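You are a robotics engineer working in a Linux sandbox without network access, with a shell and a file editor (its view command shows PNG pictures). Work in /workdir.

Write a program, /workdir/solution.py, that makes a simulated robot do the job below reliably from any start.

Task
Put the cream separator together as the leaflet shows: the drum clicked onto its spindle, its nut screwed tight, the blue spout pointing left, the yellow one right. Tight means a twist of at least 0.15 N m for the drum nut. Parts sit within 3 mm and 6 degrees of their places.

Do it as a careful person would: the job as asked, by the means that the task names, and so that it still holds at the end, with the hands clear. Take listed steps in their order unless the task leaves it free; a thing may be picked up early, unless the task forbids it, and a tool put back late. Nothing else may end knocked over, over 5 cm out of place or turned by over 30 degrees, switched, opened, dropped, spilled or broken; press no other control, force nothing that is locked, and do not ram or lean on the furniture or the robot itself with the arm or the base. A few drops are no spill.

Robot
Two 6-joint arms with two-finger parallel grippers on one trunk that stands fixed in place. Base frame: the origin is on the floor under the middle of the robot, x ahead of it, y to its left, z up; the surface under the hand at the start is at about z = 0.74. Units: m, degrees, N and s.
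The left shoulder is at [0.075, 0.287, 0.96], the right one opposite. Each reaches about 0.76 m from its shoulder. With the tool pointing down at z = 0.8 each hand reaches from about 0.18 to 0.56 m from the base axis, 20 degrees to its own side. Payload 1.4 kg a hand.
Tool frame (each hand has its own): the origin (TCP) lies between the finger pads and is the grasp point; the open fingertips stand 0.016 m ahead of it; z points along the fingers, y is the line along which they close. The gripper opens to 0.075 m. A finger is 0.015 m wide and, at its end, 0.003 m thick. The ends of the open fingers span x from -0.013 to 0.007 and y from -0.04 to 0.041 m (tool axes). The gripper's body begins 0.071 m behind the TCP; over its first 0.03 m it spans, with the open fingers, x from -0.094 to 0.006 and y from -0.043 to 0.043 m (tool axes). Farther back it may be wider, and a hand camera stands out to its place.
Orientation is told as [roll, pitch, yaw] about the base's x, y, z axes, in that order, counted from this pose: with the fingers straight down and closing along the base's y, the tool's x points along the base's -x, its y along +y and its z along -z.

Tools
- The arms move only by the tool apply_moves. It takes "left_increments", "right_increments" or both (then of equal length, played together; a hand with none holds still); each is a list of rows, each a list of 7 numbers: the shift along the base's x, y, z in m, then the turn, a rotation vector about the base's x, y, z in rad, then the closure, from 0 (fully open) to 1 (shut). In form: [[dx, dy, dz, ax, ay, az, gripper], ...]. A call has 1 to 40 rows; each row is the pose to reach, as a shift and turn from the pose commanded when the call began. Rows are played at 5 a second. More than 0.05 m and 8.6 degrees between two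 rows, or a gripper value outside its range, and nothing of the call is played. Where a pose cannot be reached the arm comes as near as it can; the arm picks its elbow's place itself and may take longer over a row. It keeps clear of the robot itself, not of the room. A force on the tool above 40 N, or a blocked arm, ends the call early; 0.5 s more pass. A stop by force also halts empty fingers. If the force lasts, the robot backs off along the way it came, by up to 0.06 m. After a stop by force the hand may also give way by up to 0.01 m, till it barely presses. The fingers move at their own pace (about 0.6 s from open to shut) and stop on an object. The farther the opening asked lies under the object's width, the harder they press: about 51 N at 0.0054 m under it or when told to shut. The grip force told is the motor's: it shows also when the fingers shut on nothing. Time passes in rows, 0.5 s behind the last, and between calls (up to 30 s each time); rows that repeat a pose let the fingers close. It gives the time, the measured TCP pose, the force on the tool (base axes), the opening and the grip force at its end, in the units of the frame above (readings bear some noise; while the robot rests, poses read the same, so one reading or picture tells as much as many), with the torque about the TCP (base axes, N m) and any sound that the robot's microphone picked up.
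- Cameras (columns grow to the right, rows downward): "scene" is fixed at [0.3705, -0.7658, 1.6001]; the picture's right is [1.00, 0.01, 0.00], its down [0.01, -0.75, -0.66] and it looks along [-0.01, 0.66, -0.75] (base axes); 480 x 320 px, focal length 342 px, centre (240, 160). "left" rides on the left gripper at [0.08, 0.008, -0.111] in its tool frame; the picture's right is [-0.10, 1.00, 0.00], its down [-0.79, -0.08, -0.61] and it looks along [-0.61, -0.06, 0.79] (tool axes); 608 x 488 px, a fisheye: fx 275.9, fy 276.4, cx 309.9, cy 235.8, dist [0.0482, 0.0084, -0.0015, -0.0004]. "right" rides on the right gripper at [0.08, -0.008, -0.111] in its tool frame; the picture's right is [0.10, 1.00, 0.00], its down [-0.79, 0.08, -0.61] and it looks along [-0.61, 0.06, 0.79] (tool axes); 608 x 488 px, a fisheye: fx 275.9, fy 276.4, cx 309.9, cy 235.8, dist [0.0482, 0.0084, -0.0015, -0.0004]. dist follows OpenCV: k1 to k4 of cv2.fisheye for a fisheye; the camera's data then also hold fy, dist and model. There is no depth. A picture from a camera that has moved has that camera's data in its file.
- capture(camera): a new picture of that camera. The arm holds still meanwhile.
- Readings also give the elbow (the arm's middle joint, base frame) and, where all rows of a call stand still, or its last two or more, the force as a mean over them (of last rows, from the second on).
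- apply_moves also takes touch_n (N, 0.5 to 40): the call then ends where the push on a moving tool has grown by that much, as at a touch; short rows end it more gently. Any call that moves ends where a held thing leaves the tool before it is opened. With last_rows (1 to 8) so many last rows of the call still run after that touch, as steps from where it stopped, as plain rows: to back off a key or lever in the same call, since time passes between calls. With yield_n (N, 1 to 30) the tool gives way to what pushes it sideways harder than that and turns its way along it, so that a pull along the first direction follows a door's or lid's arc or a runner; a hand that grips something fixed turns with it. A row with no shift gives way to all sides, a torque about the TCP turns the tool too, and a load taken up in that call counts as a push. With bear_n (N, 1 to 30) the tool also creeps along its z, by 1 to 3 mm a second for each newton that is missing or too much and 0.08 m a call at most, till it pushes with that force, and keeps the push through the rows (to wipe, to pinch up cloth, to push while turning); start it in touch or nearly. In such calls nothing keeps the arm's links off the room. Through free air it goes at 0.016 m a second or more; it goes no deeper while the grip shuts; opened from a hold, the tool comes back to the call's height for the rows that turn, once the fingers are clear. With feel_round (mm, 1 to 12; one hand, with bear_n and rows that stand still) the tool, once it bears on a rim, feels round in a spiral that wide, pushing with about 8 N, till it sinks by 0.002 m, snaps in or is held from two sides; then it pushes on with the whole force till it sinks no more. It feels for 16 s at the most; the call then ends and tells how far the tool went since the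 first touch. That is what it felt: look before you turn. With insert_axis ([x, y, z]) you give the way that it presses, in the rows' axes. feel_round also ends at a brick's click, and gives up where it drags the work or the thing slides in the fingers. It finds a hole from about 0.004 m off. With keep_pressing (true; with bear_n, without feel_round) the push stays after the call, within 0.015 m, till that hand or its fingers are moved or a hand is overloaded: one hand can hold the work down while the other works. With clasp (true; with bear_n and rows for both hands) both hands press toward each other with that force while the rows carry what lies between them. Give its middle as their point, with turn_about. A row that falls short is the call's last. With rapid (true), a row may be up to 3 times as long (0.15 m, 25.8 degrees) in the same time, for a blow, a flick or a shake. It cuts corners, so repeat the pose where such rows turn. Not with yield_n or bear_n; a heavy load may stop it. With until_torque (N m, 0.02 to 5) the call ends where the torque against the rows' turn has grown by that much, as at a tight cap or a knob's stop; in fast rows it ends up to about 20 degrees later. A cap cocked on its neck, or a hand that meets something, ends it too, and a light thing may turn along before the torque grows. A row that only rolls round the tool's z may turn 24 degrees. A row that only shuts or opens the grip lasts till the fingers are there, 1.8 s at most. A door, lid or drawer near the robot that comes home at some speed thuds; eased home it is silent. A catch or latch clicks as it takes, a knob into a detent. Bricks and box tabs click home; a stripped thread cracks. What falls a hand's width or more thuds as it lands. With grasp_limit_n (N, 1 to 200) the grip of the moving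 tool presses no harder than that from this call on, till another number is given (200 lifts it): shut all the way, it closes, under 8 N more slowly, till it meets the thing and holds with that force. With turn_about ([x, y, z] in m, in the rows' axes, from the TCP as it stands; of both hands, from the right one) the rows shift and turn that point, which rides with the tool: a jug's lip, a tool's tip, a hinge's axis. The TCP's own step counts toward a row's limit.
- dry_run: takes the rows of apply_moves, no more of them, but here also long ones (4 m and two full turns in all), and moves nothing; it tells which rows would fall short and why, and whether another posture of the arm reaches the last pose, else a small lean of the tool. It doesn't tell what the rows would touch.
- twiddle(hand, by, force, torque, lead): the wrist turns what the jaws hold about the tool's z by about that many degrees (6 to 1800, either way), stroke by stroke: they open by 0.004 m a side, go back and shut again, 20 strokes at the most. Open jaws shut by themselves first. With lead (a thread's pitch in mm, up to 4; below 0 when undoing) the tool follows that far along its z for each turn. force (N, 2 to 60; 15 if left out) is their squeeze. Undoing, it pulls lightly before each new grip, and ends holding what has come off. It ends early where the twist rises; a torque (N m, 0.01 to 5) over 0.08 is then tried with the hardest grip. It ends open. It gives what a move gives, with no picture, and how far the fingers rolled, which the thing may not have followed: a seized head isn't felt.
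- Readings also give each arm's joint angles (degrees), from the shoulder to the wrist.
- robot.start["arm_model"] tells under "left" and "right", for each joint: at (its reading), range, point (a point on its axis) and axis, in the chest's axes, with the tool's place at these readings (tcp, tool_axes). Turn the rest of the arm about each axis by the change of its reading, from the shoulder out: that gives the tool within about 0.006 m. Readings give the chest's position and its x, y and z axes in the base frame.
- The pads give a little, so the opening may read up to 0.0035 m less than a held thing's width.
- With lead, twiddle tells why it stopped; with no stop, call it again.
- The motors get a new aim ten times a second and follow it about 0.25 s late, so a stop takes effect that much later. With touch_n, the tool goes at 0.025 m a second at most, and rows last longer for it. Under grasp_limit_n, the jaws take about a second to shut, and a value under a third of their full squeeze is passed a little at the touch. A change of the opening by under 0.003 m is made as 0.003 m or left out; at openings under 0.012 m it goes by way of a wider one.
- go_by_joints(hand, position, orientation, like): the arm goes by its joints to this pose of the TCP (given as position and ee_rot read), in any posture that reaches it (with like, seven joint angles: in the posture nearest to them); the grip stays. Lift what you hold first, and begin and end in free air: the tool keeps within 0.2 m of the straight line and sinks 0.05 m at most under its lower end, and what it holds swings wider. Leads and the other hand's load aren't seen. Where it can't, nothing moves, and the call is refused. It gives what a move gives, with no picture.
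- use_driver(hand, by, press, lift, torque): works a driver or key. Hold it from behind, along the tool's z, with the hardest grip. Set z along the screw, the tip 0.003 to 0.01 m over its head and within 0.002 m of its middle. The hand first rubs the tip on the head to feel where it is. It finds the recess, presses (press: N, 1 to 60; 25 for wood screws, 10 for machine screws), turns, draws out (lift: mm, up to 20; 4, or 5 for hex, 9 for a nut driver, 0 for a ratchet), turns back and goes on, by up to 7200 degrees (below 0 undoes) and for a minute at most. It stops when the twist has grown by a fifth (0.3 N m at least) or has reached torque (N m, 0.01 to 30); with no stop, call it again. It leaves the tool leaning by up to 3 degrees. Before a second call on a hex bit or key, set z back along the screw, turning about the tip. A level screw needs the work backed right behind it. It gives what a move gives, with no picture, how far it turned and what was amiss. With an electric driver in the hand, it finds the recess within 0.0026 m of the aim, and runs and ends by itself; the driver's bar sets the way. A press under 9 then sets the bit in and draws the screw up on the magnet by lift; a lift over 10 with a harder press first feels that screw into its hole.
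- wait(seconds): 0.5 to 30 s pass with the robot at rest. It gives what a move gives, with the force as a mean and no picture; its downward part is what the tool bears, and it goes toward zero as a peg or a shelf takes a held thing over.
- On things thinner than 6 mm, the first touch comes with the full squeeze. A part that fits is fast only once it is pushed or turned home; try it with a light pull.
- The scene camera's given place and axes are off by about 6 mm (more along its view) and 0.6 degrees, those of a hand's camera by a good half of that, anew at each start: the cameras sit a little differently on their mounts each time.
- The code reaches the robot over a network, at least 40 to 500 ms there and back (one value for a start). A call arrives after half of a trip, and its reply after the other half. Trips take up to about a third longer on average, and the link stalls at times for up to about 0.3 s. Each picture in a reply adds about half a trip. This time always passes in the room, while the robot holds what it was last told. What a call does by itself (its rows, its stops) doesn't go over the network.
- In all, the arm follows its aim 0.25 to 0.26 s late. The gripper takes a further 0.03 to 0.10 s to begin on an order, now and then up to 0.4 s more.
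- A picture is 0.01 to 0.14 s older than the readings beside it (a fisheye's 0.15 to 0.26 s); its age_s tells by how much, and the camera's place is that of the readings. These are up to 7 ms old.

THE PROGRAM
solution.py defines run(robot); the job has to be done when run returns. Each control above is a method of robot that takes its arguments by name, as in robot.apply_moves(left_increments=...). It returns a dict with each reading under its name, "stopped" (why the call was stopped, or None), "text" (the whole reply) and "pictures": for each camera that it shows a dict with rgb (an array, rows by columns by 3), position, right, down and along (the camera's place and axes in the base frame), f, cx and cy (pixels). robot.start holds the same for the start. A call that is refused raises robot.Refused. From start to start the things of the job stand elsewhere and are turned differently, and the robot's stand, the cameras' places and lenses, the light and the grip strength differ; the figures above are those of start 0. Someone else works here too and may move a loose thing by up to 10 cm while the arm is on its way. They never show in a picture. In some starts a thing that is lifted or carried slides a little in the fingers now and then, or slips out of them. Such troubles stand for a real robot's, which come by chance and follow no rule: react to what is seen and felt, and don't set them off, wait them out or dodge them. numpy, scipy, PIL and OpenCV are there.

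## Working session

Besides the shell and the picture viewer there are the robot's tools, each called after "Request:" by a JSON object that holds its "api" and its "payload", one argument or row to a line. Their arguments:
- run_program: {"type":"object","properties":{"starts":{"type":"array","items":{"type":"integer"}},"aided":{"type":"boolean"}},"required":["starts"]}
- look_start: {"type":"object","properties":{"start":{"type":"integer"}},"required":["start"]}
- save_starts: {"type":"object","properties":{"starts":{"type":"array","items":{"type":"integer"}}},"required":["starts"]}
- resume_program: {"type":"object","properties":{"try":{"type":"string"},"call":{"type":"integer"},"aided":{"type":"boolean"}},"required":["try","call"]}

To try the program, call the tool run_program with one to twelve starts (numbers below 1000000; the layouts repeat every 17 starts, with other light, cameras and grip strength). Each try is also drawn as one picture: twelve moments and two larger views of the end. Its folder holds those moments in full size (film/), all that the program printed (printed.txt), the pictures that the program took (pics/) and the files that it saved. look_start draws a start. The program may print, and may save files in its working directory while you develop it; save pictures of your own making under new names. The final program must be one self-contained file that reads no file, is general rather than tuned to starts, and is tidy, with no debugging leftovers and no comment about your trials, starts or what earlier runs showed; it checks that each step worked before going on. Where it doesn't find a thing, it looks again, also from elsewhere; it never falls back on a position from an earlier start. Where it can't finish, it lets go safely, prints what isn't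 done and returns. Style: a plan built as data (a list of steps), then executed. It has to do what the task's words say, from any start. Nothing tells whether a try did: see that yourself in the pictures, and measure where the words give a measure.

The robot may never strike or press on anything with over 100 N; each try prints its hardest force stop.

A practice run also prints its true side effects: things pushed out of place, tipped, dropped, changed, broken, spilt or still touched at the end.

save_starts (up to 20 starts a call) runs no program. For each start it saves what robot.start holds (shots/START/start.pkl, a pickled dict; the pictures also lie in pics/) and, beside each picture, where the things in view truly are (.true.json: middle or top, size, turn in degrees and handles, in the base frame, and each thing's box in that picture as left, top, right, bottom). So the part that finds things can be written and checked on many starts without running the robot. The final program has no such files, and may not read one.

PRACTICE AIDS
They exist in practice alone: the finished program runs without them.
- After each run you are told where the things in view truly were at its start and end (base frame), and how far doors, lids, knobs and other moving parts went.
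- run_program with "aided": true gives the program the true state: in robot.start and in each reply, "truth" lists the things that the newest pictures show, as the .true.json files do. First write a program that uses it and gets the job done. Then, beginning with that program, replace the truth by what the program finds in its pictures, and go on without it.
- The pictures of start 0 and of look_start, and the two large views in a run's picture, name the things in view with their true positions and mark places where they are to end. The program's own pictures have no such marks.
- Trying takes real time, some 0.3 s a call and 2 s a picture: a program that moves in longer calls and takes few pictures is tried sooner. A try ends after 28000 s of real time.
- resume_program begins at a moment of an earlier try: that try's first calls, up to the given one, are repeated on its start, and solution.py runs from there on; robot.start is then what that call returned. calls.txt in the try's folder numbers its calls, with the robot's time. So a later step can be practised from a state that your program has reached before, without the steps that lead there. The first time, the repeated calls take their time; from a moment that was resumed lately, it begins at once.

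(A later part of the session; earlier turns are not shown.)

```bash
cd /workdir; cat src/a_geometry.py src/b_shapes.py
```

```text
"""Assembles the cream separator.

The two hand cameras fit the outlines of the parts. One Kalman filter holds the places of the
parts together with the errors of the arms, so every picture also improves the arms' aim. The job
is a list of steps; each is planned against a collision model, carried out, and then checked.
"""
from contextlib import suppress
from copy import deepcopy
from dataclasses import dataclass
from functools import lru_cache
from itertools import chain

import cv2
import numpy as np
from scipy.spatial.transform import Rotation

MM = 0.001
DEG = np.pi / 180
X, Y, Z = np.eye(3)
TABLE = 0.74
STAND_EDGE = np.array([0.165, 0, 0.86])
SIDE = {"left": 1, "right": -1}
OTHER = {"left": "right", "right": "left"}
RANDOM = np.random.default_rng(0)


class Trouble(Exception):
    """A step could not be done as planned."""


# ---------------------------------------------------------------- frames


def norm(v):
    return np.sqrt(np.sum(np.square(v), axis=-1))


def unit(v):
    return v / np.maximum(norm(v), 1e-12)[..., None]


def turn(vector):
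    return cv2.Rodrigues(np.array(vector, float))[0]


def turn_vector(rotation):
    return Rotation.from_matrix(rotation).as_rotvec()


def turn_onto(a, b):
    """The least rotation that takes direction a to direction b."""
    axis = np.cross(a, b)
    if norm(axis) < 1e-9:
        return np.eye(3) if a @ b > 0 else turn(np.pi * unit(np.cross(a, X + Y / 3)))
    return turn(unit(axis) * np.arctan2(norm(axis), a @ b))


def angle_between(a, b):
    return np.arctan2(norm(np.cross(a, b)), a @ b)


def wrap(angle):
    return (angle + np.pi) % (2 * np.pi) - np.pi


def frame(position=(0, 0, 0), rotation=np.eye(3)):
    pose = np.eye(4)
    pose[:3, :3], pose[:3, 3] = rotation, position
    return pose


def inverse(pose):
    return frame(-pose[:3, 3] @ pose[:3, :3], pose[:3, :3].T)


def carry(pose, points):
    return points @ pose[:3, :3].T + pose[:3, 3]


def shifted(pose, shift):
    return frame(pose[:3, 3] + shift, pose[:3, :3])


def nudged(pose, twist, centre):
    """The pose shifted by twist[:3] and turned about centre by twist[3:]."""
    rotation = turn(twist[3:])
    return frame(centre + twist[:3] + rotation @ (pose[:3, 3] - centre), rotation @ pose[:3, :3])


def difference(to, start):
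    return np.r_[to[:3, 3] - start[:3, 3], turn_vector(to[:3, :3] @ start[:3, :3].T)]


def blend(start, to, share):
    return nudged(start, share * difference(to, start), start[:3, 3])


def twists(centre, axes=np.eye(3)):
    """Shifts along the axes and turns about them through centre, as twists at the origin."""
    return np.block([[axes, np.cross(centre, axes.T).T], [np.zeros((3, 3)), axes]])


def heading(vector):
    return np.arctan2(vector[1], vector[0])


# ---------------------------------------------------------------- the arms' geometry

DOWN = np.diag([-1.0, 1.0, -1.0])
JOINT_LOW = np.array([-140, -60, 25, -88, 2, -118]) * DEG
JOINT_HIGH = np.array([110, 118, 160, 88, 178, 118]) * DEG
WRIST_TO_TOOL = np.array([0.044, 0, 0.1663])
OPEN = 0.075


def shoulder(hand):
    return np.array([0.06, 0.3 * SIDE[hand], 0.96])


def pointing(yaw, pitch, roll=0.0):
    """The tool turned to yaw, its fingers leaning forward from straight down by pitch."""
    return turn(yaw * Z) @ turn(-pitch * Y) @ turn(roll * X) @ DOWN


def about(axis, angles):
    """Rotations about a coordinate axis, one for each angle."""
    i, j = (axis + 1) % 3, (axis + 2) % 3
    rotation = np.zeros(np.shape(angles) + (3, 3))
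    rotation[..., axis, axis] = 1
    rotation[..., i, i] = rotation[..., j, j] = np.cos(angles)
    rotation[..., j, i] = np.sin(angles)
    rotation[..., i, j] = -np.sin(angles)
    return rotation


def linkage(hand, joints):
    """Tool poses, points on the joint axes and the axes, for any array of postures."""
    s = SIDE[hand]
    links = [((0, 0, 0), 2, -s, 0), ((0.02, 0, 0), 1, 1, 0), ((0, 0, 0.264), 1, 1, 0),
             ((-0.06, 0, 0.245), 1, 1, 0), ((0, 0, 0.074), 0, -s, np.pi / 2), ((0, 0, 0), 2, -s, 0)]
    point, rotation, points, axes = shoulder(hand), about(2, 0 * joints[..., 0]), [], []
    for i, (offset, axis, sense, zero) in enumerate(links):
        point = point + rotation @ offset
        points.append(point)
        axes.append(sense * rotation[..., axis])
        rotation = rotation @ about(axis, sense * (joints[..., i] - zero))
    tool = np.zeros(joints.shape[:-1] + (4, 4))
    tool[..., :3, :3], tool[..., :3, 3], tool[..., 3, 3] = rotation, point + rotation @ WRIST_TO_TOOL, 1
    return tool, np.stack(points, -2), np.stack(axes, -2)


def tool_at(hand, joints):
    return linkage(hand, joints)[0]


def joints_for(hand, tool):
    """The elbow-up posture for any array of tool poses; beyond reach the elbow is straight."""
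    s, rotation = SIDE[hand], tool[..., :3, :3]
    wrist = tool[..., :3, 3] - rotation @ WRIST_TO_TOOL - shoulder(hand)
    yaw = np.arctan2(wrist[..., 1], wrist[..., 0])
    local = about(2, -yaw) @ rotation
    pitch = np.arctan2(local[..., 0, 2], local[..., 2, 2]) % (2 * np.pi)
    lean = -np.arcsin(np.clip(local[..., 1, 2], -1, 1))
    local = about(0, -lean) @ about(1, -pitch) @ local
    roll = np.arctan2(local[..., 1, 0], local[..., 0, 0])
    out = norm(wrist[..., :2]) - 0.02 - 0.074 * np.sin(pitch)
    up = wrist[..., 2] - 0.074 * np.cos(pitch)
    upper, lower = 0.264, np.hypot(0.245, 0.06)
    bend = np.arccos(np.clip((out**2 + up**2 - upper**2 - lower**2) / (2 * upper * lower), -1, 1))
    lift = np.arctan2(out, up) - np.arctan2(lower * np.sin(bend), upper + lower * np.cos(bend))
    elbow = bend + np.arctan2(0.06, 0.245)
    return np.stack([-s * yaw, lift, elbow, pitch - lift - elbow, np.pi / 2 - s * lean, -s * roll], -1)


def point_slopes(hand, joints, point):
    """How a point that rides with the tool moves with each joint."""
    _, points, axes = linkage(hand, joints)
    return np.cross(axes, point - points).T


def joint_room(joints):
    return np.minimum(joints - JOINT_LOW, JOINT_HIGH - joints).min(-1)


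def weight_torques(tool, points, axes):
    """The torque that the arm's own weight puts on each joint."""
    middles = [(points[1] + points[2]) / 2, (points[2] + points[3]) / 2, points[3], points[4],
               points[4] + 0.07 * tool[:3, 2]]
    masses = np.triu(np.tile([0, 1.2, 0.9, 0.4, 0.4, 0.6], (6, 1)))[:, 1:]
    levers = np.einsum("jm,jmk->jk", masses, np.array(middles)[None] - points[:, None])
    return np.sum(axes * np.cross(levers, -9.81 * Z), axis=1)


# ---------------------------------------------------------------- shapes

AROUND = 80 * MM


class Turned:
    """A body of revolution: a closed profile of (radius, height) in mm, counter-clockwise.

    Corners listed as dull make no dependable line in a picture.
    """

    def __init__(self, profile, dull=(), place=np.eye(4)):
        self.corners = np.array(profile, float) * MM
        self.dull, self.place = dull, place
        self.sides = np.roll(self.corners, -1, 0) - self.corners
        self.lengths = norm(self.sides)
        self.normals = unit(self.sides[:, ::-1] * [1, -1])
        self.levels = np.sum(self.normals * self.corners, axis=1)
        self.radius, self.height = self.corners.max(0)
        self.reach = np.hypot(self.radius, self.height / 2)

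    def hides(self, points, eye):
        """Which points the body hides from the eye, all in its own frame."""
        far = norm(eye - points)[:, None]
        ray = (eye - points) / far
        a, b = self.normals.T
        e, g = self.levels - b * points[:, 2:], -b * ray[:, 2:]
        pp, rr, pr = (np.sum(u[:, :2] * v[:, :2], axis=1, keepdims=True)
                      for u, v in ((points, points), (ray, ray), (points, ray)))
        square = a * a * rr - g * g
        square[np.abs(square) < 1e-12] = 1e-12
        under_root = e * e * rr - 2 * e * g * pr + g * g * pp - a * a * (pp * rr - pr * pr)
        root = np.abs(a) * np.sqrt(np.maximum(under_root, 0))
        hidden = np.zeros(len(points), bool)
        for sign in (1, -1):
            t = (e * g - a * a * pr + sign * root) / square
            r = np.sqrt(np.maximum(pp + 2 * t * pr + t * t * rr, 0)) - self.corners[:, 0]
            z = points[:, 2:] + t * ray[:, 2:] - self.corners[:, 1]
            share = (r * self.sides[:, 0] + z * self.sides[:, 1]) / self.lengths**2
            hidden |= ((t > 0.8 * MM) & (t < far) & (share >= 0) & (share <= 1)
                       & (under_root >= 0) & (np.abs(a * r + b * z) < 1e-5)).any(1)
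        return hidden

    def edges(self, eye, step):
        """Points and tangents of the rims and silhouettes that the eye sees."""
        points, tangents, toward = [], [], heading(eye)
        for i, (r, z) in enumerate(self.corners):
            if r > 0 and i not in self.dull:
                count = max(10, int(2 * np.pi * r / step))
                rings = about(2, toward + (np.arange(count) + 0.5) * 2 * np.pi / count)
                points.append(rings @ [r, 0, z])
                tangents.append(rings @ Y)
            outward, upward = self.normals[i]
            if outward > 0.05 and self.lengths[i] > 3 * MM:
                graze = (self.levels[i] - upward * eye[2]) / (outward * max(norm(eye[:2]), 1e-6))
                count = max(1, int(self.lengths[i] / step))
                line = self.corners[i] + (np.arange(count)[:, None] + 0.5) / count * self.sides[i]
                for sign in (1, -1) if abs(graze) < 0.98 else ():
                    plane = np.array([about(2, toward + sign * np.arccos(graze))[:, 0], Z])
                    points.append(line @ plane)
                    tangents.append(np.tile(unit(self.sides[i]) @ plane, (count, 1)))
        points, tangents = np.vstack(points), np.vstack(tangents)
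        seen = ~self.hides(points, eye)
        return points[seen], tangents[seen]

    @lru_cache(None)
    def gap_table(self):
        """Signed distance to the profile on a millimetre grid."""
        outline = ((self.corners + [0, AROUND]) / MM).astype(np.float32)
        outline[outline[:, 0] == 0, 0] = -20
        size = (int((self.radius + AROUND) / MM), int((self.height + 2 * AROUND) / MM))
        return -MM * np.array([[cv2.pointPolygonTest(outline, (float(r), float(z)), True)
                                for z in range(size[1])] for r in range(size[0])], np.float32)

    def gap(self, points):
        table = self.gap_table()
        r = np.minimum(norm(points[..., :2]) / MM + 0.5, len(table) - 1).astype(int)
        z = np.clip((points[..., 2] + AROUND) / MM + 0.5, 0, table.shape[1] - 1).astype(int)
        return table[r, z]

    @lru_cache(None)
    def templates(self):
        """Edge points, their tangents and inner points, as seen from every tenth degree off the axis."""
        skin, views = self.skin(self.reach / 8), []
        for angle in np.arange(19) * 10 * DEG:
            sideways = turn(angle * Y)
            eye = self.height / 2 * Z + 0.33 * sideways[:, 2] + 1e-4 * X
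            points, tangents = self.edges(eye, self.reach / 10)
            inner = skin[~self.hides(skin, eye)]
            behind = inner + 2 * (inner - eye)
            cover = sum(self.hides(behind + 7 * MM * side, eye).astype(int) for side in np.r_[sideways.T[:2], -sideways.T[:2]])
            inner = inner[cover == cover.max()]
            views.append([part[np.linspace(0, len(part) - 1, count).astype(int)]
                          for part, count in ((points, 48), (tangents, 48), (inner, 16))])
        return [np.array(part, np.float32) for part in zip(*views)]

    def rests(self):
        """Each way to lie on a flat top, as the axis's tilt and the origin's height."""
        both = np.vstack([self.corners, self.corners * [-1, 1]])
        hull = cv2.convexHull(both.astype(np.float32))[:, 0].astype(float)
        found = [(0.0, 0.0)]
        for a, b in zip(hull, np.roll(hull, -1, 0)):
            down = unit(b - a)[::-1] * [1, -1]
            share = (np.array([0, 0.35 * self.height]) - a) @ (b - a) / ((b - a) @ (b - a))
            if down[0] > -1e-6 and down[1] > -0.99 and norm(b - a) > 10 * MM and 0 < share < 1:
                found.append((np.arccos(-down[1]), down @ a))
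        return found

    @lru_cache(None)
    def skin(self, step):
        """Points that cover the surface."""
        rings = []
        for corner, side, length in zip(self.corners, self.sides, self.lengths):
            for share in np.arange(0, 1, min(1, step / length)):
                r, z = corner + share * side
                count = max(1, int(2 * np.pi * r / step))
                rings.append(about(2, np.arange(count) * 2 * np.pi / count) @ [r, 0, z])
        return np.vstack(rings)


def rod(radius, length, place=np.eye(4), dull=()):
    return Turned([(0, 0), (radius, 0), (radius, length), (0, length)], dull, place)


NOZZLE = rod(8.5, 53, frame([0.058, 0, 0.0195], turn(90 * DEG * Y)), dull=(1, 2))
NOZZLE_TIP = rod(8.5, 20, frame([0.111, 0, 0.0195], turn(124 * DEG * Y)), dull=(1,))
SCREWS = [rod(5, 2, frame([0, side * 0.084, 0.005]), dull=(1,)) for side in (1, -1)]
SHAPES = {
    "base": [Turned([(0, 0), (74, 0), (73.8, 6.5), (66, 10), (58, 92.8), (52, 92.8), (52, 85), (14, 85),
                     (14, 89), (5.2, 89), (5.2, 97.6), (3.5, 99.3), (0, 99.3)], dull=(7, 9))] + SCREWS,
    "drum bottom": [Turned([(0, 12), (6.1, 12), (6.1, 0), (28, 0), (28, 11.5), (36, 11.5), (36, 16.3),
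                            (11.3, 16.3), (11.3, 32.5), (6.6, 32.5), (6.6, 73.5), (4.7, 73.5), (4.7, 86),
                            (3.5, 88), (0, 88)], dull=(1, 4, 7, 9, 11))],
    "cone disc": [Turned([(27, 0), (28, 0), (28, 1.8), (14, 18.3), (7.4, 18.3), (7.4, 16), (13, 16)],
                         dull=(0, 5, 6))],
    "top disc": [Turned([(27, 0), (28, 0), (28, 1.8), (14, 18.3), (12, 18.3), (12, 30), (7.3, 30), (7.3, 16),
                         (13, 16)], dull=(0, 4, 7, 8))],
    "drum hood": [Turned([(31, 0), (33, 0), (33, 29.7), (17.2, 48), (17.2, 58), (7.1, 58), (7.1, 55), (14, 55),
                          (14, 47), (31, 27)], dull=(0, 6, 7, 8, 9))],
    "drum nut": [Turned([(5.4, 0), (15, 0), (15, 13), (5.4, 13)], dull=(0,))],
    "skim spout": [Turned([(38.3, 5.5), (48, 5.5), (48, 0), (50.5, 0), (50.5, 5.5), (55, 5.5), (55, 50),
                           (51.8, 50), (51.8, 8), (41.5, 8), (41.5, 22), (38.3, 22)],
                          dull=(1, 2, 3, 4, 8, 9)), NOZZLE, NOZZLE_TIP],
    "cream spout": [Turned([(23.7, 26), (42, 5.5), (48, 5.5), (48, 0), (50.5, 0), (50.5, 5.5), (55, 5.5), (55, 50),
                            (51.8, 50), (51.8, 8), (43, 8), (27.1, 26), (27.1, 28.8), (23.7, 28.8)],
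                           dull=(0, 1, 2, 3, 4, 5, 9, 10, 11)), NOZZLE, NOZZLE_TIP],
    "float chamber": [Turned([(7, 5.5), (48, 5.5), (48, 0), (50.5, 0), (50.5, 5.5), (55, 5.5), (55, 36), (52, 36),
                              (52, 8), (32.5, 8), (32.5, 15), (29.5, 15), (29.5, 8), (7, 8)],
                             dull=(0, 1, 2, 3, 4, 8, 9, 12))],
    "milk float": [Turned([(0, 0), (28, 0), (28, 14), (26, 16), (0, 16)])],
    "milk tank": [Turned([(0, 0), (50, 0), (50, 6), (55, 6), (85.1, 34.4), (85.1, 100), (81.7, 100), (81.7, 36.2),
                          (52.4, 8), (11.8, 8), (11.8, 25.8), (7.5, 25.8), (7.5, 8), (0, 8)], dull=(1, 2, 3, 9, 12))],
    "tank stopper": [Turned([(0, 0), (5.6, 0), (5.6, 99), (10.9, 104), (10.9, 120.5), (8.5, 123), (0, 123)],
                            dull=(2, 4))],
}
SPOUTS = ("skim spout", "cream spout")
HUE_OF = {"base": "green", "top disc": "red", "drum nut": "brass", "skim spout": "blue", "cream spout": "yellow",
          "milk float": "orange", "tank stopper": "black"}

# A finger's outline in the tool frame, y counted from its pad: tip, kink and shoulder of the
# face that the camera sees, then the two ends of the far edge.
FINGER = np.array([[6.1, 2.8, 14.4], [6.3, 7.4, -12.4], [6.4, 25, -54.6], [-6.4, -0.2, 14.1], [-51.9, 2, -39]]) * MM
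FINGER_WEDGES = [
    np.array([[6.3, 0, 15], [6.3, 2.8, 15], [-6.4, 0, 15], [-6.4, 2.8, 15],
              [6.3, 0, -12.4], [6.3, 7.4, -12.4], [-29, 0, -12.4], [-29, 7.4, -12.4]]) * MM,
    np.array([[6.3, 0, -12.4], [6.3, 7.4, -12.4], [-29, 0, -12.4], [-29, 7.4, -12.4],
              [6.4, 3, -55], [6.4, 25, -55], [-66, 3, -55], [-66, 25, -55]]) * MM,
    np.array([[6.4, 3, -55], [6.4, 25, -55], [-94, 3, -55], [-94, 25, -55],
              [6.4, 3, -71], [6.4, 25, -71], [-94, 3, -71], [-94, 25, -71]]) * MM,
]
PALM = np.array([[x, y, z] for z in (-62, -101) for x in (6.4, -94) for y in (-48, 48)]) * MM
MOUNT = {hand: frame([0.0805, 0.008 * s, -0.111], Rotation.from_matrix(
    [[-0.0976 * s, -0.78711, -0.60904], [0.99523, -0.07711 * s, -0.05983 * s], [0, -0.61197, 0.79088]]).as_matrix())
    for hand, s in SIDE.items()}


def both_fingers(points, width):
    return [points * [1, s, 1] + [0, s * width / 2, 0] for s in (-1, 1)]


def finger_edges(width):
    points, tangents = [], []
    for s, finger in zip((-1, 1), both_fingers(FINGER, width)):
        for a, b, first, last, count in ((0, 1, 0.1, 0.85, 8), (1, 2, 0.12, 0.8, 14), (3, 4, 0.05, 0.7, 14)):
            points.append(finger[a] + np.linspace(first, last, count)[:, None] * (finger[b] - finger[a]))
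            tangents.append(np.tile(unit(finger[b] - finger[a]), (count, 1)))
        points.append([finger[0] - s * 2.1 * MM * Y])
        tangents.append([Y])
    return np.vstack(points), np.vstack(tangents)


def solid(corners, counts):
    """Points on the faces of a block given by its eight corners."""
    u, v, w = np.meshgrid(*(np.linspace(0, 1, n) for n in counts), indexing="ij")
    outer = (u % 1 == 0) | (v % 1 == 0) | (w % 1 == 0)
    u, v, w = (np.stack([1 - t[outer], t[outer]], 1) for t in (u, v, w))
    return np.einsum("ni,nj,nk,ijkd->nd", u, v, w, corners.reshape(2, 2, 2, 3))
```

```bash
cd /workdir; cat src/c_picture.py src/d_belief.py
```

```text
# ---------------------------------------------------------------- pictures

DIRECTIONS = 8

# Hues as log(red / green) and log(blue / green) against the table's wood, and their widths.
HUES = {"green": (-0.85, 0.2, 0.25, 0.16), "blue": (-0.75, 0.72, 0.25, 0.2), "yellow": (-0.11, -0.75, 0.13, 0.32),
        "red": (0.75, 0.1, 0.3, 0.25), "orange": (0.24, -0.38, 0.13, 0.25), "brass": (-0.1, -0.6, 0.14, 0.28),
        "grey": (-0.31, 0.38, 0.11, 0.17), "black": (-0.13, 0.14, 0.2, 0.25)}
TABLE_TOP = np.stack(np.meshgrid(np.arange(0.3, 0.68, 0.012), np.arange(-0.55, 0.6, 0.012), [TABLE]), -1).reshape(-1, 3)


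def smooth(image, sigma):
    return cv2.GaussianBlur(image, (0, 0), sigma)


def behind_stand(eye, points, margin=4 * MM):
    """Which points the robot's own stand hides from an eye over it."""
    to_edge, to_points = STAND_EDGE + margin * X - eye, points - eye
    return (points[..., 2] < STAND_EDGE[2]) & (to_points[..., 0] * to_edge[..., 2] > to_points[..., 2] * to_edge[..., 0])


class Picture:
    """A hand camera's picture, with the readings of both arms at its moment."""

    def __init__(self, data, hand, readings):
        self.hand, self.readings = hand, readings
        self.rgb = np.asarray(data["rgb"])[:400]
        self.focal = np.array([data["f"], data["fy"]])
        self.centre = np.array([data["cx"], data["cy"]]) - 0.5
        self.bend = np.r_[np.array(data["dist"])[::-1], 1]
        self.tone = smooth(np.sqrt(self.rgb.astype(np.float32) + 8), 0.6)
        self.size = np.array(self.rgb.shape[1::-1])
        self.pose = self.clear = None
        self.maps = {}

    def aim(self, pose, mount):
        """Takes the camera's pose, and masks the lens's rim and the gripper."""
        self.pose = pose
        clear = np.zeros(self.rgb.shape[:2], np.uint8)
        cv2.circle(clear, tuple(self.centre.astype(int).tolist()), 312, 1, -1)
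        clear[:4] = clear[:, :4] = clear[:, -4:] = clear[-35:] = 0
        width = self.readings[self.hand].width
        for block in [PALM] + [f for wedge in FINGER_WEDGES for f in both_fingers(wedge, width)]:
            pixels = self.lens(carry(inverse(mount), solid(block, (4, 4, 4))))
            hull = cv2.convexHull(np.rint(pixels).astype(np.int32))
            cv2.fillConvexPoly(clear, hull, 0)
            cv2.polylines(clear, [hull], True, 0, 6)
        self.clear = clear > 0

    def lens(self, points):
        off_axis = np.maximum(np.hypot(points[..., 0], points[..., 1]), 1e-9)
        angle = np.minimum(np.arctan2(off_axis, points[..., 2]), 1.6)
        scale = angle * np.polyval(self.bend, angle * angle) / off_axis
        return points[..., :2] * scale[..., None] * self.focal + self.centre

    @property
    def eye(self):
        return self.pose[:3, 3]

    def project(self, points):
        return self.lens((points - self.eye) @ self.pose[:3, :3])

    def cells(self, pixels):
        cells = np.clip(pixels + 0.5, 0, self.size - 1).astype(np.int32)
        return cells[..., 1], cells[..., 0]

    def shows(self, points):
        return self.clear[self.cells(self.project(points))] & ~behind_stand(self.eye, points)

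    def linear(self, points, tangents, centre):
        """Pixels of edge points, the edges' normals, and how the pixels follow a twist about centre."""
        pixels = self.project(points)
        slope = (self.project(points[:, None] + 1e-5 * np.eye(3)) - pixels[:, None]).transpose(0, 2, 1) / 1e-5
        along = unit(np.einsum("nij,nj->ni", slope, tangents))
        follow = np.concatenate([slope, np.cross((points - centre)[:, None], slope)], axis=2)
        return pixels, along[:, ::-1] * [1, -1], follow

    def edge_map(self, blur):
        """Edge strength from 0 to 1 for each direction of the normal, spread over blur pixels."""
        if blur not in self.maps:
            gx, gy = (cv2.Sobel(self.tone, -1, *d, ksize=3) / 8 for d in ((1, 0), (0, 1)))
            xx, xy, yy = ((a * b).sum(2) for a, b in ((gx, gx), (gx, gy), (gy, gy)))
            size = np.sqrt(xx + yy) + 1e-6
            ridge = np.clip(size / smooth(size, 1.5) - 0.7, 0, 0.5) * 2
            strength = ridge * size**2 / (size**2 + 0.3**2)
            layers = []
            for angle in np.arange(DIRECTIONS) * np.pi / DIRECTIONS:
                c, s = float(np.cos(angle)), float(np.sin(angle))
                layer = strength * ((c * c * xx + 2 * c * s * xy + s * s * yy) / size**2) ** 6
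                layers.append(np.minimum(smooth(layer, blur) * max(1, blur), 1) * 255)
            self.maps[blur] = np.array(layers, np.uint8)
        return self.maps[blur]

    def wood(self):
        """The table's colour, where enough of it shows."""
        colours = self.rgb[self.cells(self.project(TABLE_TOP[self.shows(TABLE_TOP)]))].astype(float) + 6
        brown = (colours[:, 0] > 1.1 * colours[:, 1]) & (colours[:, 1] > colours[:, 2])
        return np.median(colours[brown], 0) if brown.sum() > 150 else None

    def hue_score(self, pixels, hue, wood):
        """From 0 to 1, how much the pixels have this hue; "pale" is all that isn't "brown" as wood is."""
        if hue not in self.maps:
            shade = np.log((smooth(self.rgb.astype(np.float32), 0.8) + 6) / wood.astype(np.float32))
            tint = shade[..., ::2] - shade[..., 1:2]
            if hue in ("pale", "brown"):
                score = (tint @ [-1, 0.5] > 0.28) == (hue == "pale")
            else:
                score = np.exp(-0.5 * np.sum(((tint - HUES[hue][:2]) / HUES[hue][2:]) ** 2, axis=2))
            if hue == "black":
                score *= np.clip(-3 * shade[..., 1] - 0.9, 0, 1)
            self.maps[hue] = (255 * score).astype(np.uint8)
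        return self.maps[hue][self.cells(pixels)] * np.float32(1 / 255)

    def edge_score(self, pixels, normals, blur):
        layer = np.rint(np.arctan2(normals[..., 1], normals[..., 0]) * DIRECTIONS / np.pi).astype(int) % DIRECTIONS
        return self.edge_map(blur)[(layer, *self.cells(pixels))] * np.float32(1 / 255)

    def match(self, pixels, normals, within):
        """How far along each normal the nearest clear edge lies, and how far to trust it."""
        steps = np.arange(-2 * within - 3, 2 * within + 4) * 0.5
        lines = (pixels[:, None] + steps[:, None] * normals[:, None]).astype(np.float32)
        along = (normals[:, None, ::-1] * [1, -1]).astype(np.float32)
        tone = sum(cv2.remap(self.tone, lines + k * along, None, cv2.INTER_LINEAR) for k in (-1, 0, 1)) / 3
        rise, steps = norm(tone[:, 2:] - tone[:, :-2]), steps[2:-2]
        before, here, after = rise[:, :-2], rise[:, 1:-1], rise[:, 2:]
        merit = ((here >= before) & (here > after) & (np.abs(steps) <= within)) * np.sqrt(np.maximum(here - 0.12, 0))
        merit = merit * np.exp(-0.5 * (steps / (0.6 * within)) ** 2)
        best = np.arange(len(pixels)), merit.argmax(1)
        a, b, c = before[best], here[best], after[best]
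        offset = steps[best[1]] + 0.25 * (c - a) / np.maximum(2 * b - a - c, 1e-6)
        found = merit[best] > 0
        return offset * found, found * b * b / (b * b + 0.3**2)


def root(covariance):
    values, vectors = np.linalg.eigh(covariance)
    return vectors * np.sqrt(np.maximum(values, 0))


def search_outline(picture, points, tangents, centre, covariance):
    """The twist that lays an outline best onto the picture's edges, within its uncertainty."""
    few = slice(None, None, max(1, len(points) // 90))
    pixels, normals, follow = picture.linear(points[few], tangents[few], centre)
    scale = root(covariance)
    follow = follow @ scale
    spreads, axes = np.linalg.eigh(np.einsum("nij,nik->jk", follow, follow) / len(pixels))
    spreads = np.sqrt(np.maximum(spreads, 1e-12))
    if spreads[-1] < 0.9:
        return np.zeros(6)
    tries = 1.3 * RANDOM.normal(size=(int(np.clip(150 * spreads[-1] * spreads[-2] ** 0.5, 400, 6000)), 6))
    tries[0] = 0
    for blur, jitter in [(4, 3), (4, 2), (2, 2), (2, 1.2), (1, 1), (1, 0.6), (1, 0.4)]:
        if blur > 1 and blur > spreads[-1] / 1.5:
            continue
        places = pixels + (tries @ follow.reshape(-1, 6).T).reshape(len(tries), -1, 2)
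        merit = picture.edge_score(places, normals, blur).mean(1) - 0.003 * np.sum(tries**2, axis=1)
        best = tries[np.argsort(-merit)[:8 * blur + 4]]
        step = RANDOM.normal(size=(len(best) * 30, 6)) * np.minimum(jitter / spreads, 0.4)
        tries = np.vstack([best, np.repeat(best, 30, 0) + step @ axes.T])
    return scale @ best[0]


@dataclass
class Sighting:
    """What one picture tells of a thing's pose: information about a twist from the expected one."""

    information: np.ndarray
    pull: np.ndarray
    quality: float
    surprise: float
    count: int


def fit_outline(picture, outline, centre, covariance):
    """Fits an outline, a function of the twist from its expected pose; None if too little shows."""
    points, tangents = outline(np.zeros(6))
    if len(points) < 14:
        return None
    twist = search_outline(picture, points, tangents, centre, covariance)
    for within in (3, 2, 1.5, 1.5):
        points, tangents = outline(twist)
        if len(points) < 14:
            return None
        pixels, normals, follow = picture.linear(points, tangents, centre + twist[:3])
        offset, trust = picture.match(pixels, normals, within)
        slope = np.einsum("ni,nij->nj", normals, follow)
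        weight = trust / (1 + (offset / (0.3 * within)) ** 2) / 0.5**2
        information = slope.T @ (slope * weight[:, None])
        pull = slope.T @ (weight * offset) + information @ twist
        twist = covariance @ np.linalg.solve(np.eye(6) + information @ covariance, pull)
    distance = norm(centre - picture.eye)
    sight = unit(centre - picture.eye)
    wobble = np.diag([(0.0006 * distance) ** 2] * 3 + [(0.25 * DEG) ** 2] * 3)
    wobble[:3, :3] += (0.003 * distance) ** 2 * np.outer(sight, sight)
    soften = np.linalg.inv(np.eye(6) + information @ wobble)
    information, pull = soften @ information, soften @ pull
    weighed = np.linalg.solve(np.eye(6) + information @ covariance, pull)
    quality = np.mean(trust * np.exp(-0.5 * (offset / 0.6) ** 2))
    return Sighting(information, pull, quality, np.sqrt(abs(weighed @ covariance @ weighed)), len(points))


# ---------------------------------------------------------------- what is known


@dataclass
class Reading:
    """An arm's joints as read, how far they trail their command, and the gripper's opening."""

    joints: np.ndarray
    trail: np.ndarray
    width: float


class Thing:
    """A part of the separator. Its pose is in the base frame, or in the tool frame of its holder."""

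    def __init__(self, kind, slot):
        self.kind, self.slot = kind, slot
        self.shapes = SHAPES[kind]
        self.body, self.hue = self.shapes[0], HUE_OF.get(kind, "grey")
        self.middle = self.body.height / 2 * Z
        self.pose = self.holder = None
        self.fitted = self.missed = self.faint = False

    def bodies(self, pose):
        return [(shape, pose @ shape.place) for shape in self.shapes]


# An arm's errors: joint offsets, sag under weight, backlash, the place of its foot, the camera's
# mount, and a slack that changes as the arm moves.
OFFSET, SAG, LASH, FOOT, SEAT, SLACK = (slice(6 * i, 6 * i + 6) for i in range(6))
ARM_GUESS = np.r_[np.zeros(6), np.array([0, 0.04, 0, 0.28, 0.28, 0]) * DEG,
                  [-0.35, -0.04, -0.03, -0.05, -0.22, -0.2], np.zeros(18)]
ARM_SPREAD = np.r_[[1.8 * DEG] * 6, np.array([0, 0.04, 0.06, 0.2, 0.2, 0.1]) * DEG, [0.15, 0.05, 0.05, 0.08, 0.12, 0.12],
                   [2.5 * MM] * 3, [0.5 * DEG] * 3, [3 * MM] * 3, [0.3 * DEG] * 3, [0.45 * MM] * 3, [0.1 * DEG] * 3]
LEAST_QUALITY = 0.42


def spread(across, up, tilt, yaw):
    """A pose's standard deviations, from millimetres and degrees."""
    return np.array([across * MM, across * MM, up * MM, tilt * DEG, tilt * DEG, yaw * DEG])


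class Belief:
    """One Kalman filter over the errors of both arms and the poses of all things."""

    def __init__(self, kinds):
        self.arm_slot = {hand: 36 * i + np.arange(36) for i, hand in enumerate(SIDE)}
        self.things = [Thing(kind, 72 + 6 * i + np.arange(6)) for i, kind in enumerate(kinds)]
        self.errors = {hand: ARM_GUESS.copy() for hand in SIDE}
        self.covariance = np.diag(np.r_[ARM_SPREAD, ARM_SPREAD, np.zeros(6 * len(kinds))] ** 2)
        self.readings = {}
        self.woods = {hand: [] for hand in SIDE}

    def all(self, kind):
        return [thing for thing in self.things if thing.kind == kind]

    def one(self, kind):
        return self.all(kind)[0]

    def known(self):
        return [thing for thing in self.things if thing.pose is not None]

    def held(self, hand):
        return next((thing for thing in self.things if thing.holder == hand), None)

    def follow(self, readings):
        """Takes new readings; the farther an arm has moved, the less is known of its slack."""
        for hand, reading in readings.items():
            moved = norm(reading.joints - self.readings.get(hand, reading).joints)
            keep = np.exp(-moved / (20 * DEG) - 0.25 * min(1, moved / DEG) - 0.02)
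            slot = self.arm_slot[hand][SLACK]
            self.errors[hand][SLACK] *= keep
            self.covariance[slot] *= keep
            self.covariance[:, slot] *= keep
            self.covariance[slot, slot] += (1 - keep**2) * ARM_SPREAD[SLACK] ** 2
        self.readings = readings

    def true_tool(self, hand, joints, trail=np.zeros(6)):
        """Where the tool truly is at these readings, and how that depends on the arm's errors."""
        errors = self.errors[hand]
        tool, points, axes = linkage(hand, joints)
        torques = weight_torques(tool, points, axes)
        hinges = np.vstack([np.cross(points, axes).T, axes.T])
        slopes = np.hstack([hinges, hinges * torques, hinges * trail, twists(shoulder(hand)),
                            np.zeros((6, 6)), twists(tool[:3, 3])])
        tool = tool_at(hand, joints + errors[OFFSET] + errors[SAG] * torques + errors[LASH] * trail)
        tool = nudged(tool, errors[FOOT], shoulder(hand))
        return nudged(tool, errors[SLACK], tool[:3, 3]), slopes

    def tool(self, hand):
        return self.true_tool(hand, self.readings[hand].joints, self.readings[hand].trail)[0]

    def joints_to(self, hand, tool, trail=np.zeros(6)):
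        """The readings at which the tool truly has this pose."""
        wanted = tool
        for _ in range(4):
            wanted = wanted @ inverse(self.true_tool(hand, joints_for(hand, wanted), trail)[0]) @ tool
        return joints_for(hand, wanted)

    def joint_errors(self, hand):
        """About how far the true joint angles lie from their readings."""
        usual = np.array([10, 25, 75, 65, 90, 0]) * DEG
        return joints_for(hand, self.true_tool(hand, usual)[0]) - usual

    def mount(self, hand):
        return nudged(MOUNT[hand], self.errors[hand][SEAT], MOUNT[hand][:3, 3])

    def where(self, thing):
        return self.tool(thing.holder) @ thing.pose if thing.holder else thing.pose

    def suppose(self, thing, pose, deviations, holder=None):
        """Forgets what was known of a thing and starts from this pose, given in the base frame."""
        parent = self.tool(holder) if holder else np.eye(4)
        thing.pose, thing.holder = inverse(parent) @ pose, holder
        axes = np.kron(np.eye(2), parent[:3, :3])
        self.covariance[thing.slot] = self.covariance[:, thing.slot] = 0
        self.covariance[np.ix_(thing.slot, thing.slot)] = axes.T @ np.diag(deviations**2) @ axes

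    def loosen(self, thing, deviations):
        """Allows that the thing may have moved by about this much."""
        axes = np.kron(np.eye(2), self.tool(thing.holder)[:3, :3] if thing.holder else np.eye(3))
        self.covariance[np.ix_(thing.slot, thing.slot)] += axes.T @ np.diag(deviations**2) @ axes

    def slide(self, thing, size):
        """Allows that a held thing may have slid between the pads, by about so many millimetres."""
        self.covariance[thing.slot, thing.slot] += (size * np.array([MM, 0.1 * MM, MM, 0.3 * DEG, 2 * DEG, 0.3 * DEG])) ** 2

    def tool_slopes(self, hand):
        slopes = np.zeros((6, len(self.covariance)))
        slopes[:, self.arm_slot[hand]] = self.true_tool(hand, self.readings[hand].joints, self.readings[hand].trail)[1]
        return slopes

    def camera_slopes(self, hand):
        slopes, tool = self.tool_slopes(hand), self.tool(hand)
        slopes[:, self.arm_slot[hand][SEAT]] = twists((tool @ self.mount(hand))[:3, 3], tool[:3, :3])
        return slopes

    def thing_slopes(self, thing):
        slopes = self.tool_slopes(thing.holder) if thing.holder else np.zeros((6, len(self.covariance)))
        axes = self.tool(thing.holder)[:3, :3] if thing.holder else np.eye(3)
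        slopes[:, thing.slot] = twists(carry(self.where(thing), thing.middle), axes)
        return slopes

    def absorb(self, slopes, sighting):
        shared = self.covariance @ slopes.T
        gain = shared @ np.linalg.inv(np.eye(6) + sighting.information @ slopes @ shared)
        change = gain @ sighting.pull
        self.covariance -= gain @ sighting.information @ shared.T
        self.covariance = (self.covariance + self.covariance.T) / 2
        for hand in SIDE:
            self.errors[hand] += change[self.arm_slot[hand]]
        for thing in self.known():
            thing.pose = nudged(thing.pose, change[thing.slot], carry(thing.pose, thing.middle))

    def measure(self, picture, outline, centre, slopes, least):
        """Fits an outline and gives the quality; learns from it if that is at least the least."""
        slopes = np.linalg.solve(twists(centre), slopes - self.camera_slopes(picture.hand))
        sighting = fit_outline(picture, outline, centre, slopes @ self.covariance @ slopes.T)
        if sighting is None:
            return None
        if sighting.surprise > 4.5:
            return 0.0
        if sighting.quality >= least:
            self.absorb(slopes, sighting)
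            picture.pose = self.tool(picture.hand) @ self.mount(picture.hand)
        return sighting.quality

    def attend(self, picture):
        self.follow(picture.readings)
        picture.aim(self.tool(picture.hand) @ self.mount(picture.hand), self.mount(picture.hand))
        if len(self.woods[picture.hand]) < 9 and (wood := picture.wood()) is not None:
            self.woods[picture.hand].append(wood)

    def hue_score(self, picture, pixels, hue):
        return picture.hue_score(pixels, hue, np.median(self.woods[picture.hand], 0))

    def see_fingers(self, picture):
        tool = self.tool(picture.hand)
        points, tangents = finger_edges(picture.readings[picture.hand].width)

        def outline(twist):
            pose = nudged(tool, twist, tool[:3, 3])
            return carry(pose, points), tangents @ pose[:3, :3].T

        self.measure(picture, outline, tool[:3, 3], self.tool_slopes(picture.hand), 0.6)
        picture.aim(picture.pose, self.mount(picture.hand))

    def see_stand(self, picture):
        """The front edge of the robot's stand is a landmark for a camera over it."""
        points = STAND_EDGE + np.linspace(-0.25, 0.25, 120)[:, None] * Y
        points = points[picture.shows(points)]

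        def outline(twist):
            return carry(nudged(np.eye(4), twist, STAND_EDGE), points), np.tile(turn(twist[3:]) @ Y, (len(points), 1))

        if picture.eye[0] < STAND_EDGE[0] + 10 * MM:
            self.measure(picture, outline, STAND_EDGE, np.zeros((6, len(self.covariance))), 0.6)

    def bodies(self, but):
        return [body for thing in self.known() if thing is not but for body in thing.bodies(self.where(thing))]

    def visible_edges(self, picture, thing, pose):
        """A thing's edges at this pose, without those that anything hides."""
        step = 3.5 * norm(carry(pose, thing.middle) - picture.eye) / picture.focal[0]
        own, rest, all_points, all_tangents = thing.bodies(pose), self.bodies(but=thing), [], []
        for shape, place in own:
            points, tangents = shape.edges(carry(inverse(place), picture.eye), step)
            points, tangents = carry(place, points), tangents @ place[:3, :3].T
            seen = picture.shows(points)
            rays = unit(points - picture.eye)
            for body, stand in own + rest:
                middle = carry(stand, body.height / 2 * Z) - picture.eye
                near = seen & (middle @ middle - (rays @ middle) ** 2 < body.reach**2)
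                if stand is not place and near.any():
                    back = inverse(stand)
                    seen[near] = ~body.hides(carry(back, points[near]), carry(back, picture.eye))
            all_points.append(points[seen])
            all_tangents.append(tangents[seen])
        return np.vstack(all_points), np.vstack(all_tangents)

    def see(self, picture, thing, least=LEAST_QUALITY):
        """The quality of a thing's fit in a picture, from 0 to 1; None if it is out of view."""
        pose = self.where(thing)
        centre = carry(pose, thing.middle)
        if angle_between(centre - picture.eye, picture.pose[:3, 2]) > 70 * DEG:
            return None
        last = {}

        def outline(twist):
            if not last or norm((twist - last["twist"]) * [1, 1, 1, 0.05, 0.05, 0.05]) > 1.2 * MM:
                last.update(twist=twist, edges=self.visible_edges(picture, thing, nudged(pose, twist, centre)))
            change = nudged(pose, twist, centre) @ inverse(nudged(pose, last["twist"], centre))
            return carry(change, last["edges"][0]), last["edges"][1] @ change[:3, :3].T

        return self.measure(picture, outline, centre, self.thing_slopes(thing), least)
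```

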